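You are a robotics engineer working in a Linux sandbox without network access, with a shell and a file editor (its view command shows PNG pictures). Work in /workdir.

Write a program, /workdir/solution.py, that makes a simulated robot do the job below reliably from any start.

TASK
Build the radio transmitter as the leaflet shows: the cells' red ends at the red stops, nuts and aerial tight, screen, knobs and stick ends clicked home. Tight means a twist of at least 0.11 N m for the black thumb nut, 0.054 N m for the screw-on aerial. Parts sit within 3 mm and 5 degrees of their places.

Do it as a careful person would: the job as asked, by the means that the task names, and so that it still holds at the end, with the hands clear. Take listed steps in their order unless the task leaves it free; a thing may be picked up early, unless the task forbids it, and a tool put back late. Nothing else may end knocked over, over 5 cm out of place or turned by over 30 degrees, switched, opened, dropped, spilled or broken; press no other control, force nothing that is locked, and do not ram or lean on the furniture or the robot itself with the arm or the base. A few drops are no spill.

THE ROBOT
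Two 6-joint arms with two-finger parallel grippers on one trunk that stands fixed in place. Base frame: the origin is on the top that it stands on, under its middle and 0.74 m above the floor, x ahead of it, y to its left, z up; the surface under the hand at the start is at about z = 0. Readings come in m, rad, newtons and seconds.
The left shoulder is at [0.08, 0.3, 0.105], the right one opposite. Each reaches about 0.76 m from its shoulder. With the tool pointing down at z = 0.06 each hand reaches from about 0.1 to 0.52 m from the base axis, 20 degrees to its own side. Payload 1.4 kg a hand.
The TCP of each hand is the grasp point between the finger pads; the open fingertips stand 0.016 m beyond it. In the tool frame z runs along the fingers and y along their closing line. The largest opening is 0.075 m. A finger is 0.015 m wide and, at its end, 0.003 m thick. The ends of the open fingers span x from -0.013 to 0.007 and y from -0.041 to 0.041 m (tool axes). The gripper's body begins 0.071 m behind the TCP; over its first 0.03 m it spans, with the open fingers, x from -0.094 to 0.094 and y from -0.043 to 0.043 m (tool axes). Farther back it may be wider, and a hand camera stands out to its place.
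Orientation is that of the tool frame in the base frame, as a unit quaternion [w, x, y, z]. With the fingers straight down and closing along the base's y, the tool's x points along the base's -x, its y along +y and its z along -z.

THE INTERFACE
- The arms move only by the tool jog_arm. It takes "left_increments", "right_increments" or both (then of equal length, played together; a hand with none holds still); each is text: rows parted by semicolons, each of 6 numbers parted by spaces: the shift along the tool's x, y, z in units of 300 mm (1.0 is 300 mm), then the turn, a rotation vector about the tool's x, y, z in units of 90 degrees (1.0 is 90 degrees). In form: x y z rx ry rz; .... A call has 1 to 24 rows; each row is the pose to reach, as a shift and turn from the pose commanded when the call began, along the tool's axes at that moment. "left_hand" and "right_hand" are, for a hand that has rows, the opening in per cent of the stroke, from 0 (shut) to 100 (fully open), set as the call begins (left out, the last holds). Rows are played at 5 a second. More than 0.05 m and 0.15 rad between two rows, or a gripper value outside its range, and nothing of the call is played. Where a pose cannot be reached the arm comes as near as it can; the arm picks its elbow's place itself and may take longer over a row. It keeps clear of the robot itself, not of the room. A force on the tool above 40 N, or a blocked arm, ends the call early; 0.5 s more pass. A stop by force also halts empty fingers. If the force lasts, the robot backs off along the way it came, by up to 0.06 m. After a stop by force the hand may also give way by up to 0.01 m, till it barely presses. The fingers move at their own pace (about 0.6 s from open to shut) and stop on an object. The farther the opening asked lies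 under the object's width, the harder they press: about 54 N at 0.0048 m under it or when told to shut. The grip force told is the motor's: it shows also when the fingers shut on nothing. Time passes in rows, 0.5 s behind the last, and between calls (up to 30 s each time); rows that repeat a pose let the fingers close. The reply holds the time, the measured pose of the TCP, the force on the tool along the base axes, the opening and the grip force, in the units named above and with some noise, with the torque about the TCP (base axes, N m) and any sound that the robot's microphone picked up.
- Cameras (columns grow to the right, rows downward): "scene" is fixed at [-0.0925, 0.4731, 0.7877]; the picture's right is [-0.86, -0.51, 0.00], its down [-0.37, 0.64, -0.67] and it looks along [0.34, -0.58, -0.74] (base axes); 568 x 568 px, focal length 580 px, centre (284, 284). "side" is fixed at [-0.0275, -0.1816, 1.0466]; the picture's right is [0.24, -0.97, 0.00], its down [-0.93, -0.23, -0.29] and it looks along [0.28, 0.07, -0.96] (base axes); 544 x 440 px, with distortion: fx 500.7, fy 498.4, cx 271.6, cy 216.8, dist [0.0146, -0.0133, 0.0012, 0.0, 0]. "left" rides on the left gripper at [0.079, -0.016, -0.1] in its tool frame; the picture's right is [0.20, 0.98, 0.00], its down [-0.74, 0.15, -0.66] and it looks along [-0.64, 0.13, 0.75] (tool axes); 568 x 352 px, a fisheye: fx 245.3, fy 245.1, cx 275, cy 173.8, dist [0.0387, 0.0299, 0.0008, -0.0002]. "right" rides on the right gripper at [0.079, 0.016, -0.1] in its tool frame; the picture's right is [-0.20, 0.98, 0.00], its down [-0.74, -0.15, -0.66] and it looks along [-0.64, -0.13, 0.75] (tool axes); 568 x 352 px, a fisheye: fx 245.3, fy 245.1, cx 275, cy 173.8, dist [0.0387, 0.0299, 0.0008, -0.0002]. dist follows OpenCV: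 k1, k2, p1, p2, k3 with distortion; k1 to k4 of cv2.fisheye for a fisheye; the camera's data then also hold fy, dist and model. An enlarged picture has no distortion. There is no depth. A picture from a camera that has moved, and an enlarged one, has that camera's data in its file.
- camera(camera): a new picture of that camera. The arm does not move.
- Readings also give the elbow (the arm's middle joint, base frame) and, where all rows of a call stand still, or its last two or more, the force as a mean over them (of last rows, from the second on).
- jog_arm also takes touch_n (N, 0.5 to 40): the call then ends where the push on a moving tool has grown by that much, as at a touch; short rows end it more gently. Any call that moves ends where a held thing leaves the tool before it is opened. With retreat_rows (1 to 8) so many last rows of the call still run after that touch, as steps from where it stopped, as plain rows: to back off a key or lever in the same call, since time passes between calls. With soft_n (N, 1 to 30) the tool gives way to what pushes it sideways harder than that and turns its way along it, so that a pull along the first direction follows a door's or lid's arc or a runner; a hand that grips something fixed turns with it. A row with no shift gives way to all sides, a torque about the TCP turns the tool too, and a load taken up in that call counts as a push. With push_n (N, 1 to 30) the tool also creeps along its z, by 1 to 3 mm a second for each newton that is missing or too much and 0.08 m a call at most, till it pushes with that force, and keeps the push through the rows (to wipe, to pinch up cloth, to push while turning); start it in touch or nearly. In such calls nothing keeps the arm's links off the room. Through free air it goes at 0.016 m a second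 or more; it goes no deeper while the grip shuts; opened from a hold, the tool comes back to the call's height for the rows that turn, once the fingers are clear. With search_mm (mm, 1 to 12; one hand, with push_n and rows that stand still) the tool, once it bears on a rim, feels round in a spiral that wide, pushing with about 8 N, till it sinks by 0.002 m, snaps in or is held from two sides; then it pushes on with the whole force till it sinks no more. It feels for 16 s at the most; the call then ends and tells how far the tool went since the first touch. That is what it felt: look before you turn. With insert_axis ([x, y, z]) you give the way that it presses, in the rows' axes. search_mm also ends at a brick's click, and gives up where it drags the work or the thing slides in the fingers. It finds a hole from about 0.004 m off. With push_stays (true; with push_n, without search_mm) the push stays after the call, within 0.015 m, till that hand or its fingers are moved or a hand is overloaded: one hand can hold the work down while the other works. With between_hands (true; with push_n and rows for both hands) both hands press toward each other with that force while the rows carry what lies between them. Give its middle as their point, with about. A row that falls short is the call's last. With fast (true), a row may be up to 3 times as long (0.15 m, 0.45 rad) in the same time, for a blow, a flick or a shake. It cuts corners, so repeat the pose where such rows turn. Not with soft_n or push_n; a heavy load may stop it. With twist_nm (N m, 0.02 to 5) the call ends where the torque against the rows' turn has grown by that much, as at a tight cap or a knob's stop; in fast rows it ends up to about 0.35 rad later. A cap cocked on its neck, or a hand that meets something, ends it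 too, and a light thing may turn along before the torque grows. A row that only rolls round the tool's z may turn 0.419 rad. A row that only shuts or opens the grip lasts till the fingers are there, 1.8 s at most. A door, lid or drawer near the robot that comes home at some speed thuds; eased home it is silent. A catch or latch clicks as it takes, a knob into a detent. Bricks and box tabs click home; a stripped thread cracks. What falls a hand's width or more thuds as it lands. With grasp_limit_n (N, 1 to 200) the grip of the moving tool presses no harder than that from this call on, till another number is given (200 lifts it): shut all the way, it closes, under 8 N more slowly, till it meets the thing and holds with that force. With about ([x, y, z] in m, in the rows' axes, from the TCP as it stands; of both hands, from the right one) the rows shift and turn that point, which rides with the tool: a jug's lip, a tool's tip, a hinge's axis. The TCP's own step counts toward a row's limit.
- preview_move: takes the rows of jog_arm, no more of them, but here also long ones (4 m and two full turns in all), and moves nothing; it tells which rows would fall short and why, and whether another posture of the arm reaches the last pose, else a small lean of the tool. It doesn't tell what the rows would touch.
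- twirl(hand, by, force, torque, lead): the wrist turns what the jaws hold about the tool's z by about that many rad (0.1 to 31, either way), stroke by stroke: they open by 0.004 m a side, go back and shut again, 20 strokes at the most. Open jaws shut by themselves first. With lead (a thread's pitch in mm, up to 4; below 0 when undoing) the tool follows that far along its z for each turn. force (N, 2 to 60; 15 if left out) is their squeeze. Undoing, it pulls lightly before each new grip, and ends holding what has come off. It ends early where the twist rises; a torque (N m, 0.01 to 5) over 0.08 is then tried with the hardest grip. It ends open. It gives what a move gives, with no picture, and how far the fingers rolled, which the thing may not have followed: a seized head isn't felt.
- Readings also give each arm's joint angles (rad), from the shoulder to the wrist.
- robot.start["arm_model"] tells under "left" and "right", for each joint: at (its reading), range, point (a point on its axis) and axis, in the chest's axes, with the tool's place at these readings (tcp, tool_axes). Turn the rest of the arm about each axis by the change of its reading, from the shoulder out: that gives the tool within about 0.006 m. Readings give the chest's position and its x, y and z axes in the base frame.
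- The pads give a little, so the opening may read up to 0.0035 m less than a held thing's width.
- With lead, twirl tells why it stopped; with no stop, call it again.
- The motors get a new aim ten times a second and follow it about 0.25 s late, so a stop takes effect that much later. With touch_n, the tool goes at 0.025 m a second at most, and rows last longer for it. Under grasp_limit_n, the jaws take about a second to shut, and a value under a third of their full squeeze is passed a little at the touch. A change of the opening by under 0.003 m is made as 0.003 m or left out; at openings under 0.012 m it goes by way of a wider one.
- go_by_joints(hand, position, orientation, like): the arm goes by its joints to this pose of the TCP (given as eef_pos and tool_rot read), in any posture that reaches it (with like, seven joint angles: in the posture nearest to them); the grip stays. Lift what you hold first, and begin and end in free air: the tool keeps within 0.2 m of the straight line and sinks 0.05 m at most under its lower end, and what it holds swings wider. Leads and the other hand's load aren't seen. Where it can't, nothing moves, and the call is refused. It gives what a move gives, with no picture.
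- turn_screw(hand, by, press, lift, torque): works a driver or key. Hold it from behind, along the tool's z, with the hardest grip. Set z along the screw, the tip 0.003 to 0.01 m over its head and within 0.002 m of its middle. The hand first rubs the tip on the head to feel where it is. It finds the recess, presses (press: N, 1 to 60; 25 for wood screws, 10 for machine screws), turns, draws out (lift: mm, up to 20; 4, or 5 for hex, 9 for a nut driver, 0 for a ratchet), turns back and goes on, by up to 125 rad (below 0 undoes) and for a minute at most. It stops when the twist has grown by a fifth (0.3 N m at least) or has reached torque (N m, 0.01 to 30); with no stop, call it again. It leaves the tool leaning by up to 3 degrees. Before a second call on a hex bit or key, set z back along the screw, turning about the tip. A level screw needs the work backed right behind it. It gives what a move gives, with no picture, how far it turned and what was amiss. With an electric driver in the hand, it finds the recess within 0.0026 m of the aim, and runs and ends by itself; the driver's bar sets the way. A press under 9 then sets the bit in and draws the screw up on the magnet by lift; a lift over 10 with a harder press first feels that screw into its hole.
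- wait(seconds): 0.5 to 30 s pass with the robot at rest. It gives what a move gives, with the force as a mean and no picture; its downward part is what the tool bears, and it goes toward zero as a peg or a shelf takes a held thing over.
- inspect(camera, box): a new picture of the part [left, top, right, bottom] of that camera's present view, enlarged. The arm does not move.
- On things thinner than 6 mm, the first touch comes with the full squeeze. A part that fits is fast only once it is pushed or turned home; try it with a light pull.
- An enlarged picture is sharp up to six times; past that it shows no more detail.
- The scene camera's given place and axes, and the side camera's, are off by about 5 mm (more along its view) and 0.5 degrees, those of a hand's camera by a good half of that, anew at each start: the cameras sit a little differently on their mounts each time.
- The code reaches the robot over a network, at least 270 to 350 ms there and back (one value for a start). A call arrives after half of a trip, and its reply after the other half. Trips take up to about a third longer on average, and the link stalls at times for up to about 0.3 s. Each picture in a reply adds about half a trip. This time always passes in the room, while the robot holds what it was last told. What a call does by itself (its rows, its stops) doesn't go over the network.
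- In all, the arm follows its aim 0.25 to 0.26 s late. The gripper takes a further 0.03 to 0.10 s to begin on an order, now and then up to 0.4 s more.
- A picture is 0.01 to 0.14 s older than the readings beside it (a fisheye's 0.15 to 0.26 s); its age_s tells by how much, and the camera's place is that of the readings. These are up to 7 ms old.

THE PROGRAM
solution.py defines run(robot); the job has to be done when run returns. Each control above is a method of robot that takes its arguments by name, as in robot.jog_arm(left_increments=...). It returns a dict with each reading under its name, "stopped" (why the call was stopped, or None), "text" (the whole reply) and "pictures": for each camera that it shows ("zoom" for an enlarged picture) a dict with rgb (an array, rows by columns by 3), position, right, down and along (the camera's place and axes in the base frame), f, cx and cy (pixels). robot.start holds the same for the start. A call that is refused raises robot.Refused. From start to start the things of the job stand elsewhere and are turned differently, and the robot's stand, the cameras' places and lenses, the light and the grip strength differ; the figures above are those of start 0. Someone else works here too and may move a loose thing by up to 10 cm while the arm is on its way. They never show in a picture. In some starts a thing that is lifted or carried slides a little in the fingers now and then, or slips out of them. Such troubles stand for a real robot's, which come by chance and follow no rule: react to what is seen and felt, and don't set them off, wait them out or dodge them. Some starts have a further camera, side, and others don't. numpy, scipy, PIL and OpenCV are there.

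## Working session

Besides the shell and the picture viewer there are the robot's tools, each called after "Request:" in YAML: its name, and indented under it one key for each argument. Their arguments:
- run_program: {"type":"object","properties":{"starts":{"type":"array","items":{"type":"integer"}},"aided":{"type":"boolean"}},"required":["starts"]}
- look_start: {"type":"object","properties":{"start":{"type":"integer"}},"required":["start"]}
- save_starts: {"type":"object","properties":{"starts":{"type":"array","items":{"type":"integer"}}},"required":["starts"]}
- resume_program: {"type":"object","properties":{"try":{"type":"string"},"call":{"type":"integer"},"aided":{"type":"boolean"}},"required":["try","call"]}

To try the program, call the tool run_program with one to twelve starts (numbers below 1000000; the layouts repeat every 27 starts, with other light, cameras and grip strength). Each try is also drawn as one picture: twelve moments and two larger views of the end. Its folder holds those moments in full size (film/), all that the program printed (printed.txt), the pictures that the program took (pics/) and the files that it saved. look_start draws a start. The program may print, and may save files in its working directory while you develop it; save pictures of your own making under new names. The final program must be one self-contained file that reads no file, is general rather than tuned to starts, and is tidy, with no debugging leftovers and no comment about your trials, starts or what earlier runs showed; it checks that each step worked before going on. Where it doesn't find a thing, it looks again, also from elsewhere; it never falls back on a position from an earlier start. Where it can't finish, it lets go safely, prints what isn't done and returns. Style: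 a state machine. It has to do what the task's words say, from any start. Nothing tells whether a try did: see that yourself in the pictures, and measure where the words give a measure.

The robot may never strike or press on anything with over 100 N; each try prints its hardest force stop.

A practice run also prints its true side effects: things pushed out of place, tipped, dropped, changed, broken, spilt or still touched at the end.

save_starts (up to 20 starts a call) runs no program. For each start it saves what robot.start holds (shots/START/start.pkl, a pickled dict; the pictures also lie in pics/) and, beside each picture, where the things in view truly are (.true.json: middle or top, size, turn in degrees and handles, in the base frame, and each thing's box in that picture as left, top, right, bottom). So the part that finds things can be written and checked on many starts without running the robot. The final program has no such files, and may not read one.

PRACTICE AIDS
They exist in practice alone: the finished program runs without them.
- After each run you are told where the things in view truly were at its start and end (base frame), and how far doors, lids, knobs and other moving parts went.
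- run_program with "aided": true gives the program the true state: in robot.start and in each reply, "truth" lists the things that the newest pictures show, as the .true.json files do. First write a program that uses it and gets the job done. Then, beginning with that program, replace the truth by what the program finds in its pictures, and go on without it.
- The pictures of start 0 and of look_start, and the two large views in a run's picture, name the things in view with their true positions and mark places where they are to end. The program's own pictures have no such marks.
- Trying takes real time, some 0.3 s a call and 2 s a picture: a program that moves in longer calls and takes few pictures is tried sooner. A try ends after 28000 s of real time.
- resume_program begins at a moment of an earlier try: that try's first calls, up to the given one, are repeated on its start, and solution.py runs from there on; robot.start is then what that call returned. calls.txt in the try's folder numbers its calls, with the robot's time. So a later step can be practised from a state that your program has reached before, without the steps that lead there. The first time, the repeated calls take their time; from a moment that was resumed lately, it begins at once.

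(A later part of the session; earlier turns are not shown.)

```bash
cd /workdir; python tools/sumlog.py 025 | sed 's/\(!orc\)\+/!orc/g' | cut -c1-900; sort -k2 -n /tmp/mon.txt | head -2
```

```text
025_start189 0:board [wake][calibrate][survey]!nogo | 129:board cagCAIk(0.4) | 155:screen cagCAIPk(-4.8) | 187:cell cagCAIk(8.5) | 214:cell c!orcagc!orcag?Ld?LcagCAIk(4.5) | 326:toggle cagCAIk(0.4) | 361:toggle cagCAIk(0.9) | 390:module cagCAIk(1.3) | 415:red gim cagCAIk(0.6) | 441:blue gi cagCAIk(-0.0) | 467:face sh cagC!nogo!nogoAIk(1.1) | 500:thumb n cagdcagCAISrTk(3.1) | 595:thumb n cagCAISrTk(1.4) | 697:knob cagCAIPk(-5.0) | 728:knob cagCAIPk(-2.9) | 753:stick e ca!orccagdcagdcagCAIPk(-0.9) | 827:stick e cag!STOP834cag!STOP844cagdcagdcagCAIPk(-0.7) | 929:aerial cagd!nogo[reroute][put_aside]dcagdcagCAISrTk(0.6) | 1046: c[withdraw] 1047 1968.2 end real 2978 cpu 86
    
025_start190 0:board [wake][calibrate][survey]!nogo | 105:board c!orcagCAIk(0.6) | 132:screen cagCAIPk(-3.1) | 159:cell cagCAIk(4.6) | 188:cell cagCAIk(3.8){0.86 0.2 1.6 0.9 0.3 -0.1 0.0} | 223:toggle cagCAIk(0.8) | 247:toggle cagCAIk(0.2) | 275:module cagCAIk(0.8) | 307:red gim cagdcagCAIk(0.3) | 352:blue gi cagCAIk(0.7) | 378:face sh cagCAIk(0.3) | 409:thumb n cagdcagca?[search]cagCAISrTk(3.4) | 524:thumb n cagCAISrTk(-0.8) | 606:knob cagCAIPk(-2.4) | 641:knob cagCAIPk(-2.6) | 669:stick e c!orcagdcagdcagCAIPk(-0.7) | 769:stick e cagdcagCAIPk(-3.4) | 817:aerial cagdcagCAISrTk(1.0) | 915: c[withdraw] 916 1738.9 end real 2596 cpu 70
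    
025_start206 0:board [wake][calibrate][survey] | 92:board ca?[search]c!orcagCAIk(0.3) | 142:screen cagCAIPk(-1.3) | 168:cell cagCAIk(5.5) | 229:cell c!orcagc!orca!orcc!orcagdcagCA[retry](16.8)CAIk(6.5) | 380:toggle cagCAIk(0.7) | 406:toggle cagCAIk(0.8) | 433:module cagCAIk(1.1) | 462:red gim cagCAIk(0.0) | 489:blue gi cagCAIk(0.6) | 516:face sh cagC!nogoAIk(0.6) | 550:thumb n cagCAISrTk(2.8) | 626:thumb n cagCAISrTk(2.0) | 699:knob cagCAIPk(-2.9) | 741:knob cagCAIPk(-2.1) | 777:stick e cagdcagdcagCAIPk(-1.7){0.74 0.0 0.0 -0.2 2.7 0.5 -0.1} | 850:stick e cagdcagCAIPk(-0.7) | 903:aerial cagdcagCAISrTk(0.8) | 1000: c[withdraw] 1001 1749.4 end real 2634 cpu 74
    
025_start207 0:board [wake][calibrate][survey] | 91:board cagCAIk(0.2) | 112:screen cagCAIPk(-3.7) | 142:cell c!orcagc!orcagdcagCAIk(5.7) | 231:cell cagdcagCAIk(4.8) | 275:toggle cagCAIk(0.8) | 300:toggle c!orcagCAIk(0.7) | 332:module cagCAIk(1.1) | 359:red gim cagCAIk(0.1) | 386:blue gi c!orcagCAIk(0.5) | 422:face sh cagC!nogo!nogoAIk(0.1) | 453:thumb n cagCAISrTk(0.2) | 532:thumb n cagCAISrTk(1.9) | 606:knob cagCAIPk(-1.4) | 636:knob cagCAIPk(-3.2) | 670:stick e ca?[search]cagCAIPk(-2.2) | 704:stick e cagdcagdcagCAIPk(-2.0) | 770:aerial cagdcagdcagCAISrTk(-1.3) | 892: c[withdraw] 893 1715.9 end real 2583 cpu 73
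    
025_start208 0:board [wake][calibrate][survey] | 107:board cagCAIk(-0.1) | 136:screen cagCAIPk(-0.2) | 165:cell cagdcagCAIk(4.6) | 207:cell cagdcagCAIk(5.4) | 252:toggle cagdcagCAIk(0.7) | 300:toggle cagCAIk(0.0) | 328:module cagCAIk(1.0) | 364:red gim c!orcagCAIk(0.4) | 399:blue gi cagCAIk(0.1) | 430:face sh ca?[search]cagCAIk(0.3) | 468:thumb n cagdcagCAISrTk(1.6) | 561:thumb n cagdcagCAISrTk(0.6) | 656:knob cagCAIPk(-2.6) | 683:knob cagdcagCAIPk(-0.8) | 740:stick e cacacagdcagCAIPk(-1.7) | 796:stick e c!orcagdcagdcagCAIPk(-0.1) | 884:aerial cagdcagCAISrTk(1.3) | 1000: c[withdraw] 1001 1882.6 end real 2897 cpu 75
    
025_start209 0:board [wake][calibrate][survey] | 98:board cagCAIk(1.1) | 130:screen cagCAIPk(-2.0) | 163:cell cagcagdcagCAIk(3.5) | 225:cell c!orcagdcagcagCAIk(5.6) | 300:toggle cagCAIk(0.8) | 331:toggle cagCAIk(0.2) | 370:module cagCAIk(0.6) | 394:red gim cagCAIk(0.3) | 423:blue gi cagCAIk(0.3) | 450:face sh cagCAIk(1.8)cag!STOP499[recover][search][withdraw] 702 1134.7 end real 1405 cpu 80
    Not done: face shell, thumb nut, thumb nut, knob, knob, stick end, stick end, aerial - the face shell is nowhere to be seen
025_start210 0:board [wake][calibrate][survey] | 87:board ca?[search]cagCAIk(0.7) | 121:screen cagCAIPk(-0.7) | 152:cell c!orcagCAIk(4.1) | 207:cell cagCAIk(5.8) | 232:toggle cagCAIk(0.8) | 267:toggle c!orcagdcagCAIk(1.1) | 326:module cagdcagCAIk(0.8) | 374:red gim c!orcagCAIk(0.9) | 403:blue gi cagCAIk(0.4) | 435:face sh cag!STOP446[recover][search]cagCAIk(0.6) | 484:thumb n cagCAISrTk(1.9){0.80 -0.2 -0.3 -0.5 -0.6 3.1 -0.9} | 562:thumb n cagCAISrTk(0.1) | 637:knob cagCAIPk(-1.0) | 668:knob cagCAIPk(-2.1) | 697:stick e cagdcagCAIPk(0.1){0.69 0.5 -0.0 1.6 0.5 2.8 -0.1} | 746:stick e cagcagdcagdcagCAIPk(-0.5) | 829:aerial cagdcagCAISrTk(2.2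) | 942: c[withdraw] 943 1746.3 end real 2637 cpu 69
    
025_start211 0:board [wake][calibrate][survey] | 98:board cagCAIk(0.5) | 124:screen cagCAIPk(-1.7) | 155:cell cagCAIk(5.7){0.92 -1.3 0.1 0.5 0.3 0.4 -0.1} | 186:cell cagCAIk(7.2) | 210:toggle cagCAIk(0.6) | 239:toggle c!noplan[reconsider]c!noplan[reconsider]cagdcagCAIk(0.9) | 314:module cagCAIk(0.8) | 340:red gim cagCAIk(0.4) | 368:blue gi cagCAIk(0.0) | 395:face sh cagdcagC!nogoAIk(0.8){0.80 -1.3 1.0 0.3 -0.2 -0.0 -0.0} | 446:thumb n cagCAISrTk(0.7) | 552:thumb n cagdcagCAISrTk(2.8){0.73 -1.5 0.7 0.3 -0.9 0.5 1.1} | 663:knob cagCAIPk(-3.1) | 705:knob cagdcagCAIPk(-2.2) | 781:stick e cagdcagdcagCAIPk(-1.4) | 853:stick e c!orcagdcacagdcagCAIPk(-1.3) | 988:aerial cagdcagd!nogo[reroute][put_aside]dcagdcagCAISrTk(0.8) | 1124: c[withdraw] 1125 2026.7 end real 3085 cpu 78
    
025_start212 0:board [wake][calibrate][survey] | 99:board c!orcagCAIk(0.3) | 139:screen cagCAIPk(-0.8) | 170:cell cagCAIk(5.5) | 209:cell c!orcagc!orcag?Ld?LcagCAIk(4.8) | 331:toggle cagCAIk(0.1) | 362:toggle cagCAIk(0.6) | 390:module cagCAIk(0.8) | 418:red gim cagCAIk(0.3) | 444:blue gi cagCAIk(0.4) | 473:face sh cagdcagCAIk(0.6) | 526:thumb n cagCAISrTk(2.2) | 623:thumb n cagCAISrTk(3.4) | 700:knob cagCAIPk(-1.7) | 731:knob cagCAIPk(-0.8) | 763:stick e cagdcagdcagCA[retry](15.0)CAIPk(-0.7) | 852:stick e cagdcagdcagCAIPk(0.0) | 924:aerial cagdcagCAISrTk(-0.8){0.68 -0.3 -0.1 -2.6 -1.2 1.5 -0.3} | 1026: c[withdraw] 1027 1776.1 end real 2646 cpu 75
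    
025_start213 0:board [wake][calibrate][survey] | 103:board cagCAIk(0.5) | 129:screen cagdcagCAIPk(0.6) | 176:cell cagCAIk(4.9) | 201:cell cagdcagCAIk(4.7) | 245:toggle cagCAIk(0.8) | 269:toggle cagCAIk(0.3) | 295:module cagCAIk(0.7) | 325:red gim cagCAIk(0.6) | 347:blue gi c!orcagCAIk(0.8) | 378:face sh cagCAIk(0.8) | 412:thumb n cagdcagCAISrTk(1.7) | 504:thumb n cagdcagCAISrTk(2.1) | 607:knob cagCAIPk(-0.9) | 634:knob cagCAIPk(-0.9) | 660:stick e cagdcagdcagCAIPk(-1.1) | 725:stick e cagdcagdcagCAIPk(-0.1) | 794:aerial cagdcagdcagCAISrTk(-1.1) | 908: c[withdraw] 909 1739.9 end real 2485 cpu 72
    
025_start214 0:board [wake][calibrate][survey] | 93:board cacagCAIk(-0.7) | 127:screen cagca?[search]cagCAIPk(-1.9) | 178:cell cagCAIk(5.6) | 203:cell cagCAIk(4.2) | 244:toggle cagCAIk(0.9) | 268:toggle cagCAIk(0.8) | 295:module cagCAIk(0.6) | 320:red gim cagCAIk(0.7) | 346:blue gi cagCAIk(-0.0) | 377:face sh cagdcagCAIk(1.0) | 432:thumb n cagCAISrTk(3.9) | 526:thumb n cagCAISrTk(3.4) | 654:knob cagCAIPk(-1.5) | 693:knob cagCAIP[retry](-6.6)CAIP[retry](-6.2)[put_aside]dcagCAIPk(-1.7) | 776:stick e cagdcagdcagCAIPk(-0.3) | 872:stick e cagdcagdcagCAIPk(0.0) | 947:aerial cagdcagCAISrTk(-0.2) | 1065: c[withdraw] 1066 1871.3 end real 2807 cpu 70
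    
025_start215 0:board [wake][calibrate][survey] | 117:board c!orcagCAIk(0.5) | 158:screen cagCAIPk(-1.3) | 186:cell cagdcagCAIk(4.5){0.89 -0.7 0.5 2.8 1.3 0.6 0.0} | 235:cell cagdcagCAIk(4.9) | 282:toggle cagCAIk(1.2) | 310:toggle cagCAIk(0.9) | 342:module c!orcagCAIk(1.2) | 381:red gim cagCAIk(0.6) | 406:blue gi cagCAIk(1.1) | 436:face sh cagCAIk(1.1){0.87 2.1 -0.8 -0.1 0.0 0.1 -0.9} | 464:thumb n cagCAISrTk(3.4) | 541:thumb n cagdcagCAISrTk(5.4){0.73 2.2 -0.1 -0.5 -1.7 1.9 -1.6} | 651:knob cagdcagCAIPk(-1.9) | 716:knob cagdcagCAI[retry](10.2)CAI[retry](10.0)[put_aside]dcagCAI[retry](10.3)CAIPk(-1.0){0.61 0.6 -0.8 2.9 -0.0 3.4 0.1} | 942:stick e ca?[search]cagdcagdcagCAIPk(-0.1){0.73 0.3 0.3 3.6 1.1 3.2 0.1} | 1056:stick e c!orcagdcagCAI[retry](7.5)CAI[retry](8.9)[put_aside]dcagCAI[retry](10.4)CAI[retry](10.4)[put_aside]dcagCAI[retry](9.9)CAIPk(0.3){0.71 0.2 -0.9 6.1 -0.3 2.0 0.1} | 1431
    Not done: aerial - the aerial is nowhere to be seen
03:37:01 80 0.02
03:39:01 80 0.00
```

```bash
cd /workdir; awk '$1>=450 && $1<=520' runs/025_start209/log.txt | grep -v 'travel\|take_aim\|stroke\|ORACLE' | cut -c1-260; grep find runs/025_start209/log.txt | tail -5 | cut -c1-200
```

```text
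 450  692.1  pic 104 locate back shell True 0.717 510 moved [-0.71  0.8   0.23  0.03 -0.03  0.11] z 0.1 tilt 0.03
 450  692.1    seated? blue gimbal 0.866 [ 0.28 -0.21  0.84  0.11  0.04  0.06]
 450  692.1 == choose face shell pat 1.00 real 925 cpu 60 mem 342
 450  692.1 plan face shell [0.35 0.08 0.02] 6 0.0s [('right', -20, '', 12, 26, 0.59, array([0.35, 0.08, 0.  ])), ('right', -20, '', 12, 26, 0.14, array([ 0.37, -0.14,  0.02]))]
 450  692.1 == approach face shell pat 0.97 real 925 cpu 60 mem 342
 455  698.4  pic 105 locate face shell True 0.835 700 moved [ 0.12 -0.28  0.4  -0.   -0.11  0.08] z 0.4 tilt 0.11
 455  698.4 merit 0.848
 455  698.4 == grasp face shell pat 0.97 real 931 cpu 60 mem 342
 456  700.5    glide [ -0.07   0.08 -18.89] left [ 0.31 -0.39 -0.83  0.48 -0.19  0.04]
 458  703.2    glide [  0.31  -0.39 -14.83] left [-0.85  0.26 -1.18 -0.2   0.19 -0.17]
 459  704.3    glide [-0.85  0.26 -1.18] left [-0.23  0.6   0.05  0.36 -0.01  0.14]
 460  706.1    jog_arm right {'right_hand': 0.0} F [1.5, 1.7, 0.1] T 0.03 op 0.011 58.1  
 461  707.8    glide [ 0.  0. 25.] left [ 0.73  1.05  2.01  0.32 -0.13 -0.1 ]
 462  707.8  pic 106 load face shell True 0.845 off [ 0.33 -0.13  0.23  0.27  0.11 -0.05] 
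 462  707.8 == carry face shell pat 0.97 real 940 cpu 60 mem 342
 464  712.2  pic 107 locate back shell True 0.765 700 moved [ 0.23  0.92 -0.03  0.   -0.01  0.01] z 0.1 tilt 0.04
 466  715.1  pic 108 load face shell True 0.853 off [ 0.41 -0.1   0.18  0.26  0.14 -0.03] 
 466  715.1 == align face shell pat 0.97 real 952 cpu 60 mem 342
 467  717.2    glide [ -1.25  -0.04 -27.23] left [-0.01  0.24  0.55  0.03 -0.21  0.01]
 468  718.2    glide [-0.01  0.24  0.55] left [ 0.79  0.06  0.38  0.13 -0.27 -0.01]
 469  718.2  pic 109 load face shell True 0.85 off [ 0.46 -0.09  0.13  0.22  0.18 -0.02] 
 470  719.8    glide [0.78 0.1  0.35] left [ 0.59  0.81  0.55 -0.07  0.06 -0.03]
 471  720.8    glide [0.59 0.81 0.55] left [ 1.18  0.2   0.61  0.2  -0.27  0.07]
 472  721.9    glide [1.18 0.2  0.61] left [ 0.5   0.81  0.49 -0.05 -0.05 -0.08]
 473  722.9    glide [0.5  0.81 0.49] left [ 1.08  0.01  0.58  0.07 -0.09  0.19]
 473  722.9 == insert face shell pat 0.97 real 962 cpu 61 mem 342
 474  724.3    glide [ 1.08  0.01 -5.  ] left [ 0.02  0.3   0.12 -0.01  0.11 -0.05]
 475  725.8    glide [ 0.03  0.3  -5.  ] left [ 0.19  0.14 -0.41 -0.03 -0.04 -0.02]
 476  727.2    glide [-0.71 -1.87 -5.  ] left [-0.39 -1.06 -0.08 -0.05  0.21 -0.14]
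 477  728.7    glide [-0.39 -1.06 -5.  ] left [-0.25 -0.98 -0.8  -0.07  0.23 -0.2 ]
 478  729.7    glide [-0.25 -0.98 -1.09] left [-0.3  -0.99 -1.08 -0.04  0.11 -0.07]
 479  730.8    glide [-0.3  -0.99 -1.08] left [-0.25 -0.98 -1.18 -0.   -0.   -0.02]
 480  732.4    press 2.5 [ 0.18  0.58  1.76  0.09 -0.49  0.05]
 480  732.4 == check face shell pat 0.97 real 977 cpu 61 mem 342 h 1.8
 483  736.7    glide [ 0.  0. 30.] left [-0.84 -0.27 -0.92 -0.19  0.53  0.09]
 484  736.7  pic 110 locate back shell True 0.714 88 moved [ 0.76 -1.36 -0.02 -0.02  0.02  0.43] z 0.1 tilt 0.04
 484  736.7    seated? face shell 0.804 [-1.12  0.28  0.83 -0.61  0.32 -0.26]
 486  739.5  pic 111 locate back shell True 0.72 65 moved [-2.24  0.26 -0.14  0.04  0.03 -0.64] z -0.1 tilt 0.01
 486  739.5    seated? face shell 0.893 [-0.79 -0.71  1.25 -0.73  0.37  0.31]
 488  741.5  pic 112 locate back shell True 0.718 65 moved [-0.33  0.49 -0.03  0.    0.01  0.03] z -0.1 tilt 0.02
 488  741.5    seated? face shell 0.892 [-0.52 -0.68  1.07 -0.63  0.39  0.27]
 488  741.5 == choose face shell pat 0.90 real 990 cpu 61 mem 342
 488  741.5 plan face shell [ 0.36 -0.14  0.04] 6 0.0s [('right', -20, '', 12, 26, 0.14, array([ 0.36, -0.14,  0.02])), ('right', -20, '', 12, 26, 0.14, array([ 0.36, -0.14,  0.02]))]
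 488  741.5 == approach face shell pat 0.87 real 990 cpu 61 mem 342
 493  746.0  pic 113 locate face shell True 0.849 700 moved [ 2.2   0.23  0.05 -0.05 -0.01  0.13] z 19.2 tilt 0.77
 493  746.0 merit 0.839
 493  746.0 == grasp face shell pat 0.87 real 995 cpu 62 mem 342
 494  747.7    glide [ 1.93 -1.67 -8.53] left [ 0.95  0.54 -0.59  0.   -0.03 -0.31]
 495  749.4    glide [  0.95   0.54 -14.59] left [-1.24 -0.57 -0.97 -0.07  0.04  0.13]
 496  750.4    glide [-1.24 -0.57 -0.97] left [-0.84 -0.42 -0.25 -0.06  0.12 -0.12]
 497  751.5    glide [-0.84 -0.42 -0.25] left [-0.84 -0.42 -0.25  0.    0.    0.  ]
 498  753.3    jog_arm right {'right_hand': 0.0} F [0.2, 0.4, -0.2] T -0.03 op 0.011 57.8  
 499  754.9    jog_arm right {} F [-0.6, 0.0, -1.3] T -0.01 op 0.0 40.4 STOP stopped in row 4 (right hand): the held thing left the tool; the commanded pose is now the measured one
 499  754.9 == recover face shell pat 0.87 real 1005 cpu 62 mem 342
 501  757.4 == search face shell pat 0.87 real 1006 cpu 62 mem 342
 503  761.3 sweep [114] wall -0.729
 503  761.3 find face shell 1 0.0s
 515  779.8 sweep [115, 116, 117, 118, 119, 120] wall -0.729
 515  779.8 find face shell 6 0.3s
  98  197.9 find stick end 24 2.7s 0.91 [0.238, -0.555] z0.0 0.85 [0.374, -0.444] z0.0 0.65 [0.256, 0.616] z-0.0 0.64 [0.538, 0.576] z1.0
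 503  761.3 find face shell 1 0.0s
 515  779.8 find face shell 6 0.3s
 582  906.3 find face shell 33 1.1s 0.54 [0.573, -0.214] z1.0
 697 1121.5 find face shell 54 1.5s
```

```bash
cd /workdir; cat src/g_hand.py; grep -n "FACE" src/c_parts.py
```

```text
# ---------------------------------------------------------------- moving and looking with a hand

class Slip(Exception):
    """The load has left the fingers."""


class Hand:
    """One arm with its gripper and camera. All poses here are true ones, not the motors' readings."""

    def __init__(self, body, name, side):
        self.body, self.name, self.side = body, name, side
        self.foot = np.array([0.06, 0.3 * side, 0.105])
        self.joints, self.aim, self.sag, self.play = None, None, np.zeros(6), 0.0
        self.load, self.in_hand, self.anchor, self.grip = None, None, None, None
        self.cast = np.ones(3, np.float32)
        self.read(body.reply)
        self.lens = Picture(body.reply["pictures"][name])
        self.arm = Arm(self.foot, inverse(self.reading) @ self.lens.pose)

    def read(self, reply):
        w, x, y, z = reply[self.name + "_tool_rot"]
        self.reading = frame(Rotation.from_quat([x, y, z, w]).as_matrix(), reply[self.name + "_eef_pos"])
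        self.opening = reply[self.name + "_opening"]
        self.swing_to(joints_for(shifted(self.reading, -self.foot)))

    def swing_to(self, joints):
        if self.joints is not None:
            self.play = float(np.clip(self.play + self.joints[0] - joints[0], -PLAY, PLAY))
        self.joints = joints

    @property
    def pose(self):
        return self.arm.links(self.joints, self.play)[6, 0]

    @property
    def eye(self):
        return self.pose @ self.arm.camera()

    def fingers(self):
        """The fingers as things that hide others."""
        pose = self.pose
        return [(solids, pose @ frame(None, [0, side * self.opening / 2, 0])) for side, solids in FINGER_SOLIDS.items()]

    def bones(self, whole=True):
        """Points along the middle of the arm up to its elbow, or of the whole arm and its hand."""
        frames = self.arm.links(self.joints)[:, 0]
        shoulder, elbow, wrist = frames[1:4, :3, 3]
        corners = [shoulder * [1, 1, 0.4], shoulder, elbow]
        if whole:
            corners += [carry(frames[2], [FOREARM[0], 0, 0.06]), wrist, carry(frames[3], [-WRIST_MOTOR, 0, WRIST]),
                        *carry(frames[6], np.array([[-44, 0, -150], [55, 0, -105], [-50, 0, -70], [-20, 0, -30]]) * MM)]
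        return np.vstack([np.linspace(start, end, 6) for start, end in zip(corners, corners[1:])])

    def joints_to(self, pose):
        joints = self.arm.joints(pose, self.play)
        swing = joints[0] - self.joints[0]
        return joints if abs(swing) < 0.04 * DEG else self.arm.joints(pose, -math.copysign(PLAY, swing))

    def take_aim(self):
        """Tells the motors to stay where they are, so that their aim is known again."""
        if self.aim is None:
            self.aim, reply = self.joints, self.body.reply
            with contextlib.suppress(self.body.robot.Refused):
                self.body.call("go_by_joints", hand=self.name, position=reply[self.name + "_eef_pos"],
                               orientation=reply[self.name + "_tool_rot"], like=reply[self.name + "_joint angles"])

    def rows(self, start, joints):
        """The text of the rows that lead from one posture through the others."""
        steps = inverse(chain(start)[6, 0]) @ chain(joints)[6]
        numbers = np.c_[steps[:, :3, 3] / 0.3, rotvec(steps[:, :3, :3]) / (np.pi / 2)]
        return {self.name + "_increments": ";".join(" ".join(f"{n:.6f}" for n in row) for row in numbers)}

    def reaches(self, pose):
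        """Whether the robot's controller lets the hand take that pose, with a little to spare."""
        self.take_aim()
        spare = 1.5 * MM * (unit((self.foot - pose[:3, 3]) * [1, 1, 0]) - UP)
        rows = self.rows(self.aim, np.linspace(self.aim, self.joints_to(shifted(pose, spare)), 5)[1:])
        return "no clear posture" not in self.body.robot.preview_move(**rows)["text"]

    def send(self, aims, opening=None, **options):
        """Plays rows of aims for the motors, and tells why they were stopped, if they were."""
        self.take_aim()
        if opening is not None:
            options[self.name + "_hand"] = float(np.clip(100 * opening / STROKE, 0, 100))
        aims = in_rows([self.aim, *aims], 0.049, 0.42 if options.get("fast") else 0.147)
        for first in range(0, len(aims), 24):
            rows = np.array(aims[first:first + 24])
            reply = self.body.call("jog_arm", **self.rows(self.aim, rows), **options)
            stopped = reply["stopped"] or "out of reach" * ("out of reach" in reply["text"])
            self.aim = None if stopped else rows[-1]
            if self.load and self.opening < self.grip.least - 6 * MM:
                raise Slip
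            if stopped:
                return stopped
        return None

    def aims_for(self, path, force=0.0):
        """The motors' aims that take the joints along a path while the tool bears down with a force, in N."""
        earlier = np.vstack([[self.joints] * 4, path])[:len(path)]
        if len(path) > 4:
            self.swing_to(earlier[-1])
        return list(path + lead_for(path - earlier) - self.sag + strain_for(path, -force * UP))

    def follow(self, path, opening=None, rest=0, free=True):
        """Takes the joints along a path; in free air it also learns how far they sag."""
        self.take_aim()
        aims = self.aims_for(path)
        stopped = self.send(aims + aims[-1:] * rest, opening)
        if free and not stopped:
            miss = self.joints - path[-1]
            self.sag = self.sag + 0.12 * np.clip(miss, -2 * TRAIL, 2 * TRAIL)
            if np.abs(miss).max() > 1.5 * DEG:
                self.aim = None
        return stopped

    def stroke(self, path, opening, force=0.0, **options):
        """Opens or shuts the fingers, then takes the joints along a path."""
        self.take_aim()
        return self.send([self.aim] + self.aims_for(path, force), opening, **options)

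    def travel(self, waypoints, opening=None):
        """Goes by the joints through the waypoints, and tells whether it got to the last."""
        stopped = self.follow(np.array(in_rows([self.joints, *waypoints], 0.043, 0.135)), opening, 1)
        return not stopped and np.abs(self.joints - waypoints[-1]).max() < 4 * DEG

    def glide(self, pose, stride=0.02, free=True):
        """Goes straight toward the pose, and gives the step that is left to it."""
        start = self.pose
        step = gap(pose, start)
        count = int(max(norm(step[:3]) / stride, norm(step[3:]) / 0.1)) + 1
        path = [self.arm.joints(nudged(start, step * share), self.play) for share in np.arange(1, count) / count]
        self.follow(np.array(path + [self.joints_to(pose)]), rest=count > 1, free=free)
        return gap(pose, self.pose)

    def settle(self, pose, within=0.5 * MM, tries=4, free=True):
        """Takes up what the soft joints have left of the way to the pose."""
        step = gap(pose, self.pose)
        for _ in range(tries):
            square = norm(step[3:]) < 0.5 * DEG
            if norm(step[:3] * [1, 1, 0.6]) < within and square:
                break
            self.glide(shifted(self.pose, step[:3]) if square else pose, free=free)
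            step = gap(pose, self.pose)
        return step

    def press(self, force, rows=3):
        """Bears down on what is under the tool with that force, in N; with none it just stands there."""
        self.take_aim()
        aim = self.joints - self.sag + strain_for(self.joints, -force * UP)
        return self.send([*np.linspace(self.aim, aim, rows + 1)[1:], aim])

    def set_opening(self, opening, rows=2, **options):
        self.take_aim()
        return self.send([self.aim] * rows, opening, **options)

    def picture(self, points, margin=0.0):
        """A picture enlarged to the points and a margin in m round them."""
        self.lens.pose = self.eye
        points = np.atleast_2d(points)
        pixels = np.clip(self.lens.project(points), 0, self.lens.size)
        margin *= self.lens.focal[0] / norm(points.mean(0) - self.lens.pose[:3, 3])
        side = np.clip(np.ptp(pixels, axis=0).max() + 2 * margin, 64, 300)
        corner = np.clip((pixels.min(0) + pixels.max(0) - side) / 2, 0, self.lens.size - side)
        box = [int(n) for n in (*corner, *(corner + side))]
        data = self.body.robot.inspect(camera=self.name, box=box)["pictures"]["zoom"]
        picture = Picture(data)
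        picture.pose, picture.hand, picture.joints, picture.play = self.eye, self, self.joints, self.play
        picture.tool, picture.fingers, picture.cast = self.pose, self.fingers(), self.cast
        picture.bones = np.vstack([self.bones(False), self.body.other(self).bones()])
        return picture


class Body:
    """The robot's two hands, its last reply, and how many clicks it has heard."""

    def __init__(self, robot):
        self.robot, self.reply, self.clicks = robot, robot.start, 0
        self.hands = [Hand(self, "left", 1), Hand(self, "right", -1)]

    def call(self, control, **arguments):
        self.reply = getattr(self.robot, control)(**arguments)
        heard = self.reply["text"].partition("heard:")[2]
        self.clicks += "snap" in heard or "click" in heard
        for hand in self.hands:
            hand.read(self.reply)
        return self.reply

    def overview(self, camera):
        """A picture from one of the fixed cameras."""
        picture = Picture(self.robot.camera(camera=camera)["pictures"][camera])
        picture.hand, picture.joints, picture.fingers, picture.cast = None, None, [], np.ones(3, np.float32)
        picture.bones = np.vstack([hand.bones() for hand in self.hands])
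        return picture

    def other(self, hand):
        return self.hands[1 - self.hands.index(hand)]
228:FACE = Kind("face shell", face_shell(), 1, ("white", "light grey", 8000, 45000),
248:KINDS = (BACK, FACE, BOARD, RED_GIMBAL, BLUE_GIMBAL, MODULE, CELL, SCREEN, TOGGLE, KNOB, AERIAL, TRAY, NUT, STICK_END)
264:FACE_STEP, FACE_BY_CELLS, RIM = Step(FACE, (0, 0, 18.2), 19, bias=-2.2), np.array([0, -70, 0]) * MM, 18 * MM
268:         *(Step(TOGGLE, (x, 52, 4.3), 12) for x in (-60, 60)), MODULE_STEP, *GIMBAL_STEPS, FACE_STEP,
```

```bash
cd /workdir; awk '$1>=436 && $1<=950' runs/025_start215/log.txt | grep -v 'glide\|travel\|take_aim\|stroke\|ORACLE\|jog_arm\|merit' | cut -c1-150 | grep 'locate back\|locate face\|seated\|== check\|== retry\|press\|== start_th\|== tighten\|refine' | head -90
```

```text
 436  729.1  pic 108 locate back shell True 0.728 700 moved [ 0.21  0.61  0.28  0.03 -0.03 -0.1 ] z 0.1 tilt 0.02
 436  729.1    seated? blue gimbal 0.842 [-0.46  0.22  0.9  -0.37 -0.15 -0.18]
 442  739.0  pic 109 locate face shell True 0.874 700 moved [ 0.04  0.21 -0.29 -0.04  0.09 -0.02] z -0.3 tilt 0.10
 450  754.2  pic 111 locate back shell True 0.71 700 moved [-1.3  -0.63  0.06  0.    0.04 -0.05] z 0.1 tilt 0.05
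 460  768.9    press 2.5 [-0.42  0.17  1.1   0.05  0.21  0.1 ]
 460  768.9 == check face shell pat 0.97 real 977 cpu 58 mem 359 h 1.1
 464  773.6  pic 114 locate back shell True 0.675 94 moved [-0.81  1.8  -0.17 -0.03 -0.04  0.84] z -0.1 tilt 0.01
 464  773.6    seated? face shell 0.866 [ 2.07 -0.78 -0.07  0.    0.07 -0.87]
 478  803.0  pic 117 locate face shell True 0.787 116 moved [-1.79 -1.53 -1.07  0.13 -0.1   0.15] z 17.1 tilt 0.17
 481  806.1  pic 118 locate face shell True 0.845 112 moved [ 0.91 -0.49 -0.9   0.09 -0.05  0.08] z 16.2 tilt 0.27
 488  816.1    press 2.5 [-0.7   0.32  6.56 -0.06  0.36  0.18]
 488  816.1 == start_thread thumb nut pat 0.97 real 1032 cpu 59 mem 359 h 6.6
 524  981.0 == tighten thumb nut pat 0.97 real 1381 cpu 59 mem 359
 527  985.0  pic 119 locate face shell True 0.87 357 moved [-0.1  -0.13  1.22 -0.31 -0.06  0.45] z 17.4 tilt 0.23
 530  990.7    press 8 [  0.37  -0.36   0.65  -1.03   1.   128.17]
 535  998.7    press 8 [  0.71  -0.01   2.12  -0.98   1.14 128.11]
 536 1000.2 == check thumb nut pat 0.97 real 1409 cpu 59 mem 359 h 3.4
 541 1006.1  pic 120 locate face shell True 0.859 363 moved [ 0.84 -0.49  0.07 -0.03 -0.04 -0.03] z 17.5 tilt 0.27
 541 1006.1    seated? thumb nut 0.771 [ 0.25 -0.71 -0.86 -1.16  0.76 -1.21]
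 576 1064.4  pic 127 locate face shell True 0.842 123 moved [ 1.    2.31 -0.16 -0.04 -0.07  0.09] z 17.3 tilt 0.35
 580 1068.4  pic 128 locate face shell True 0.812 119 moved [ 0.22 -0.28 -0.06 -0.   -0.06  0.09] z 17.3 tilt 0.40
 583 1071.3  pic 129 locate face shell True 0.832 119 moved [-0.04  0.06 -0.04 -0.   -0.06  0.01] z 17.2 tilt 0.46
 591 1082.8    press 2.5 [ 0.89  0.5   5.24  0.14 -0.16 -0.27]
 591 1082.8 == start_thread thumb nut pat 0.95 real 1510 cpu 62 mem 359 h 5.2
 634 1243.3 == tighten thumb nut pat 0.95 real 1792 cpu 62 mem 359
 637 1247.0  pic 130 locate face shell True 0.711 256 moved [-3.34  1.68  0.57 -0.01 -0.1   0.79] z 17.8 tilt 0.56
 640 1252.7    press 8 [ 3.95 -0.84  3.97 -0.69  0.74 64.09]
 645 1260.6    press 8 [ 4.35  0.29  4.53 -0.75  1.16 64.05]
 646 1262.2 == check thumb nut pat 0.94 real 1827 cpu 63 mem 359 h 5.4
 651 1268.0  pic 131 locate face shell True 0.704 250 moved [-0.5  -0.36  0.31 -0.02  0.01  0.06] z 18.1 tilt 0.56
 651 1268.0    seated? thumb nut 0.729 [ 2.18 -0.12 -0.54 -1.67  1.95 -1.62]
 687 1326.6  pic 138 locate face shell True 0.729 157 moved [ 0.74 -0.19  0.11  0.07 -0.32  0.59] z 18.2 tilt 0.85
 690 1329.6  pic 139 locate face shell True 0.741 149 moved [-0.46 -0.32 -0.35  0.16 -0.16  0.03] z 17.8 tilt 1.01
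 695 1336.9    press 2.5 [ 0.12 -0.48  9.64 -0.02 -0.1  -0.07]
 696 1336.9  pic 140 locate face shell True 0.761 146 moved [ 0.13  0.16 -0.52  0.19 -0.08 -0.03] z 17.3 tilt 1.12
 702 1345.6    press 2.5 [ 0.14 -1.57 10.64 -0.2  -0.37  0.12]
 710 1356.3    press 2.5 [ 1.53 -0.18  1.17 -0.12 -0.11  0.1 ]
 711 1358.0    press 10 [ 1.27  0.08  0.33  0.   -0.01  0.16]
 712 1359.8    press 18 [ 0.75 -0.2  -1.92  0.13  0.1   0.2 ]
 712 1359.8 == check knob pat 0.95 real 1967 cpu 66 mem 359 h -1.9
 716 1364.3  pic 141 locate face shell True 0.719 317 moved [ 0.84 -0.13  0.16 -0.09  0.11 -0.24] z 17.5 tilt 0.99
 716 1364.3    seated? knob 0.673 [ 0.59 -1.16  0.22 -1.39  0.61  0.28]
 752 1421.5  pic 148 locate face shell True 0.594 192 moved [ 0.12  0.67 -0.09 -0.1  -0.08  0.05] z 17.4 tilt 1.06
 755 1424.7  pic 149 locate face shell True 0.595 176 moved [-0.23  0.22 -0.04 -0.02 -0.07 -0.01] z 17.4 tilt 1.12
 761 1433.3    press 2.5 [ 0.15 -0.18 10.16 -0.07 -0.12  0.06]
 762 1433.3  pic 150 locate face shell True 0.667 184 moved [ 0.16 -0.81 -0.12 -0.04 -0.02  0.07] z 17.2 tilt 1.14
 768 1441.9    press 2.5 [-1.07  1.09 10.43  0.14  0.    0.06]
 772 1447.7    press 2.5 [ 1.54 -0.03 10.36 -0.14 -0.    0.12]
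 779 1457.0    press 2.5 [ 0.02  1.38 10.28 -0.03 -0.04 -0.17]
 785 1464.9    press 2.5 [-1.48 -0.92 10.57  0.35  0.04 -0.05]
 792 1474.1    press 2.5 [-2.96  1.8  10.27  0.39  0.27  0.03]
 797 1481.0    press 2.5 [ 1.82 -1.9  10.17 -0.17 -0.24  0.17]
 797 1481.0 == retry knob pat 0.95 real 2148 cpu 68 mem 359 h 10.2
 801 1485.5  pic 151 locate face shell True 0.619 181 moved [ 0.11  0.33 -0.03  0.   -0.04 -0.15] z 17.2 tilt 1.18
 803 1487.3  pic 152 locate face shell True 0.618 177 moved [ 0.48  0.1  -0.04 -0.05 -0.05  0.12] z 17.2 tilt 1.22
 807 1493.3    press 2.5 [-0.08  0.02 10.38  0.09  0.07 -0.11]
 808 1493.3  pic 153 locate face shell True 0.631 185 moved [-0.27 -0.47  0.02 -0.03 -0.05  0.11] z 17.2 tilt 1.27
 814 1502.3    press 2.5 [-2.    1.38 10.27  0.07  0.08 -0.1 ]
 820 1510.0    press 2.5 [ 1.05 -0.33 10.29  0.1  -0.16 -0.09]
 826 1517.9    press 2.5 [ 0.71  1.26 10.23 -0.01  0.01 -0.14]
 832 1525.7    press 2.5 [-0.13 -0.77 10.25  0.08 -0.28  0.01]
 838 1533.5    press 2.5 [-2.42  2.69 10.25  0.01 -0.02  0.15]
 842 1539.4    press 2.5 [ 2.28 -1.68 10.04  0.07 -0.27 -0.1 ]
 842 1539.4 == retry knob pat 0.89 real 2234 cpu 68 mem 359 h 10.0
 864 1571.6  pic 158 locate face shell True 0.725 147 moved [-0.54  0.85 -0.05  0.08 -0.13 -0.34] z 17.1 tilt 1.40
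 867 1574.7  pic 159 locate face shell True 0.759 135 moved [ 0.28 -0.05 -0.12  0.06 -0.1   0.11] z 17.0 tilt 1.50
 873 1583.0    press 2.5 [-1.44  0.94 10.34 -0.15 -0.1  -0.23]
 874 1583.0  pic 160 locate face shell True 0.772 132 moved [-0.35 -0.2  -0.2   0.03  0.06  0.02] z 16.8 tilt 1.45
 880 1591.8    press 2.5 [-2.83  1.56 10.3   0.05 -0.02 -0.27]
 886 1599.7    press 2.5 [ 0.88  0.04 10.42  0.28 -0.06  0.16]
 892 1607.5    press 2.5 [-0.26  1.27 10.56  0.16  0.09 -0.07]
 899 1616.7    press 2.5 [-0.86 -0.08 10.35 -0.02  0.24 -0.12]
 903 1622.4    press 2.5 [-2.24  0.91 10.19  0.06 -0.02 -0.07]
 909 1630.1    press 2.5 [ 1.87  0.04 10.32 -0.08  0.14  0.09]
 909 1630.1 == retry knob pat 0.75 real 2361 cpu 70 mem 359 h 10.3
 913 1634.7  pic 161 locate face shell True 0.768 137 moved [ 0.3  -0.2   0.02  0.06 -0.07 -0.09] z 16.8 tilt 1.52
 915 1636.5  pic 162 locate face shell True 0.767 138 moved [ 0.25  0.35 -0.13  0.03 -0.03 -0.05] z 16.7 tilt 1.55
 921 1645.0    press 2.5 [-0.87  0.83 10.7   0.26  0.24 -0.14]
 922 1645.0  pic 163 locate face shell True 0.762 133 moved [-0.32  0.21 -0.16  0.04  0.02  0.03] z 16.5 tilt 1.54
 926 1651.3    press 2.5 [-1.97  0.9  10.53  0.17  0.12 -0.05]
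 936 1664.0    press 2.5 [ 2.16 -0.49  1.3  -0.18 -0.38  0.04]
 937 1665.7    press 10 [ 1.71 -0.44  0.45 -0.04 -0.29 -0.06]
 938 1667.4    press 18 [ 1.67 -0.49 -1.01 -0.03 -0.17 -0.18]
 938 1667.4 == check knob pat 0.69 real 2431 cpu 71 mem 359 h -1.0
 942 1671.9  pic 164 locate face shell True 0.763 309 moved [ 0.33  0.03  0.07 -0.04  0.11  0.14] z 16.6 tilt 1.42
 942 1671.9    seated? knob 0.612 [ 0.61 -0.75  2.85 -0.01  3.42  0.06]
```

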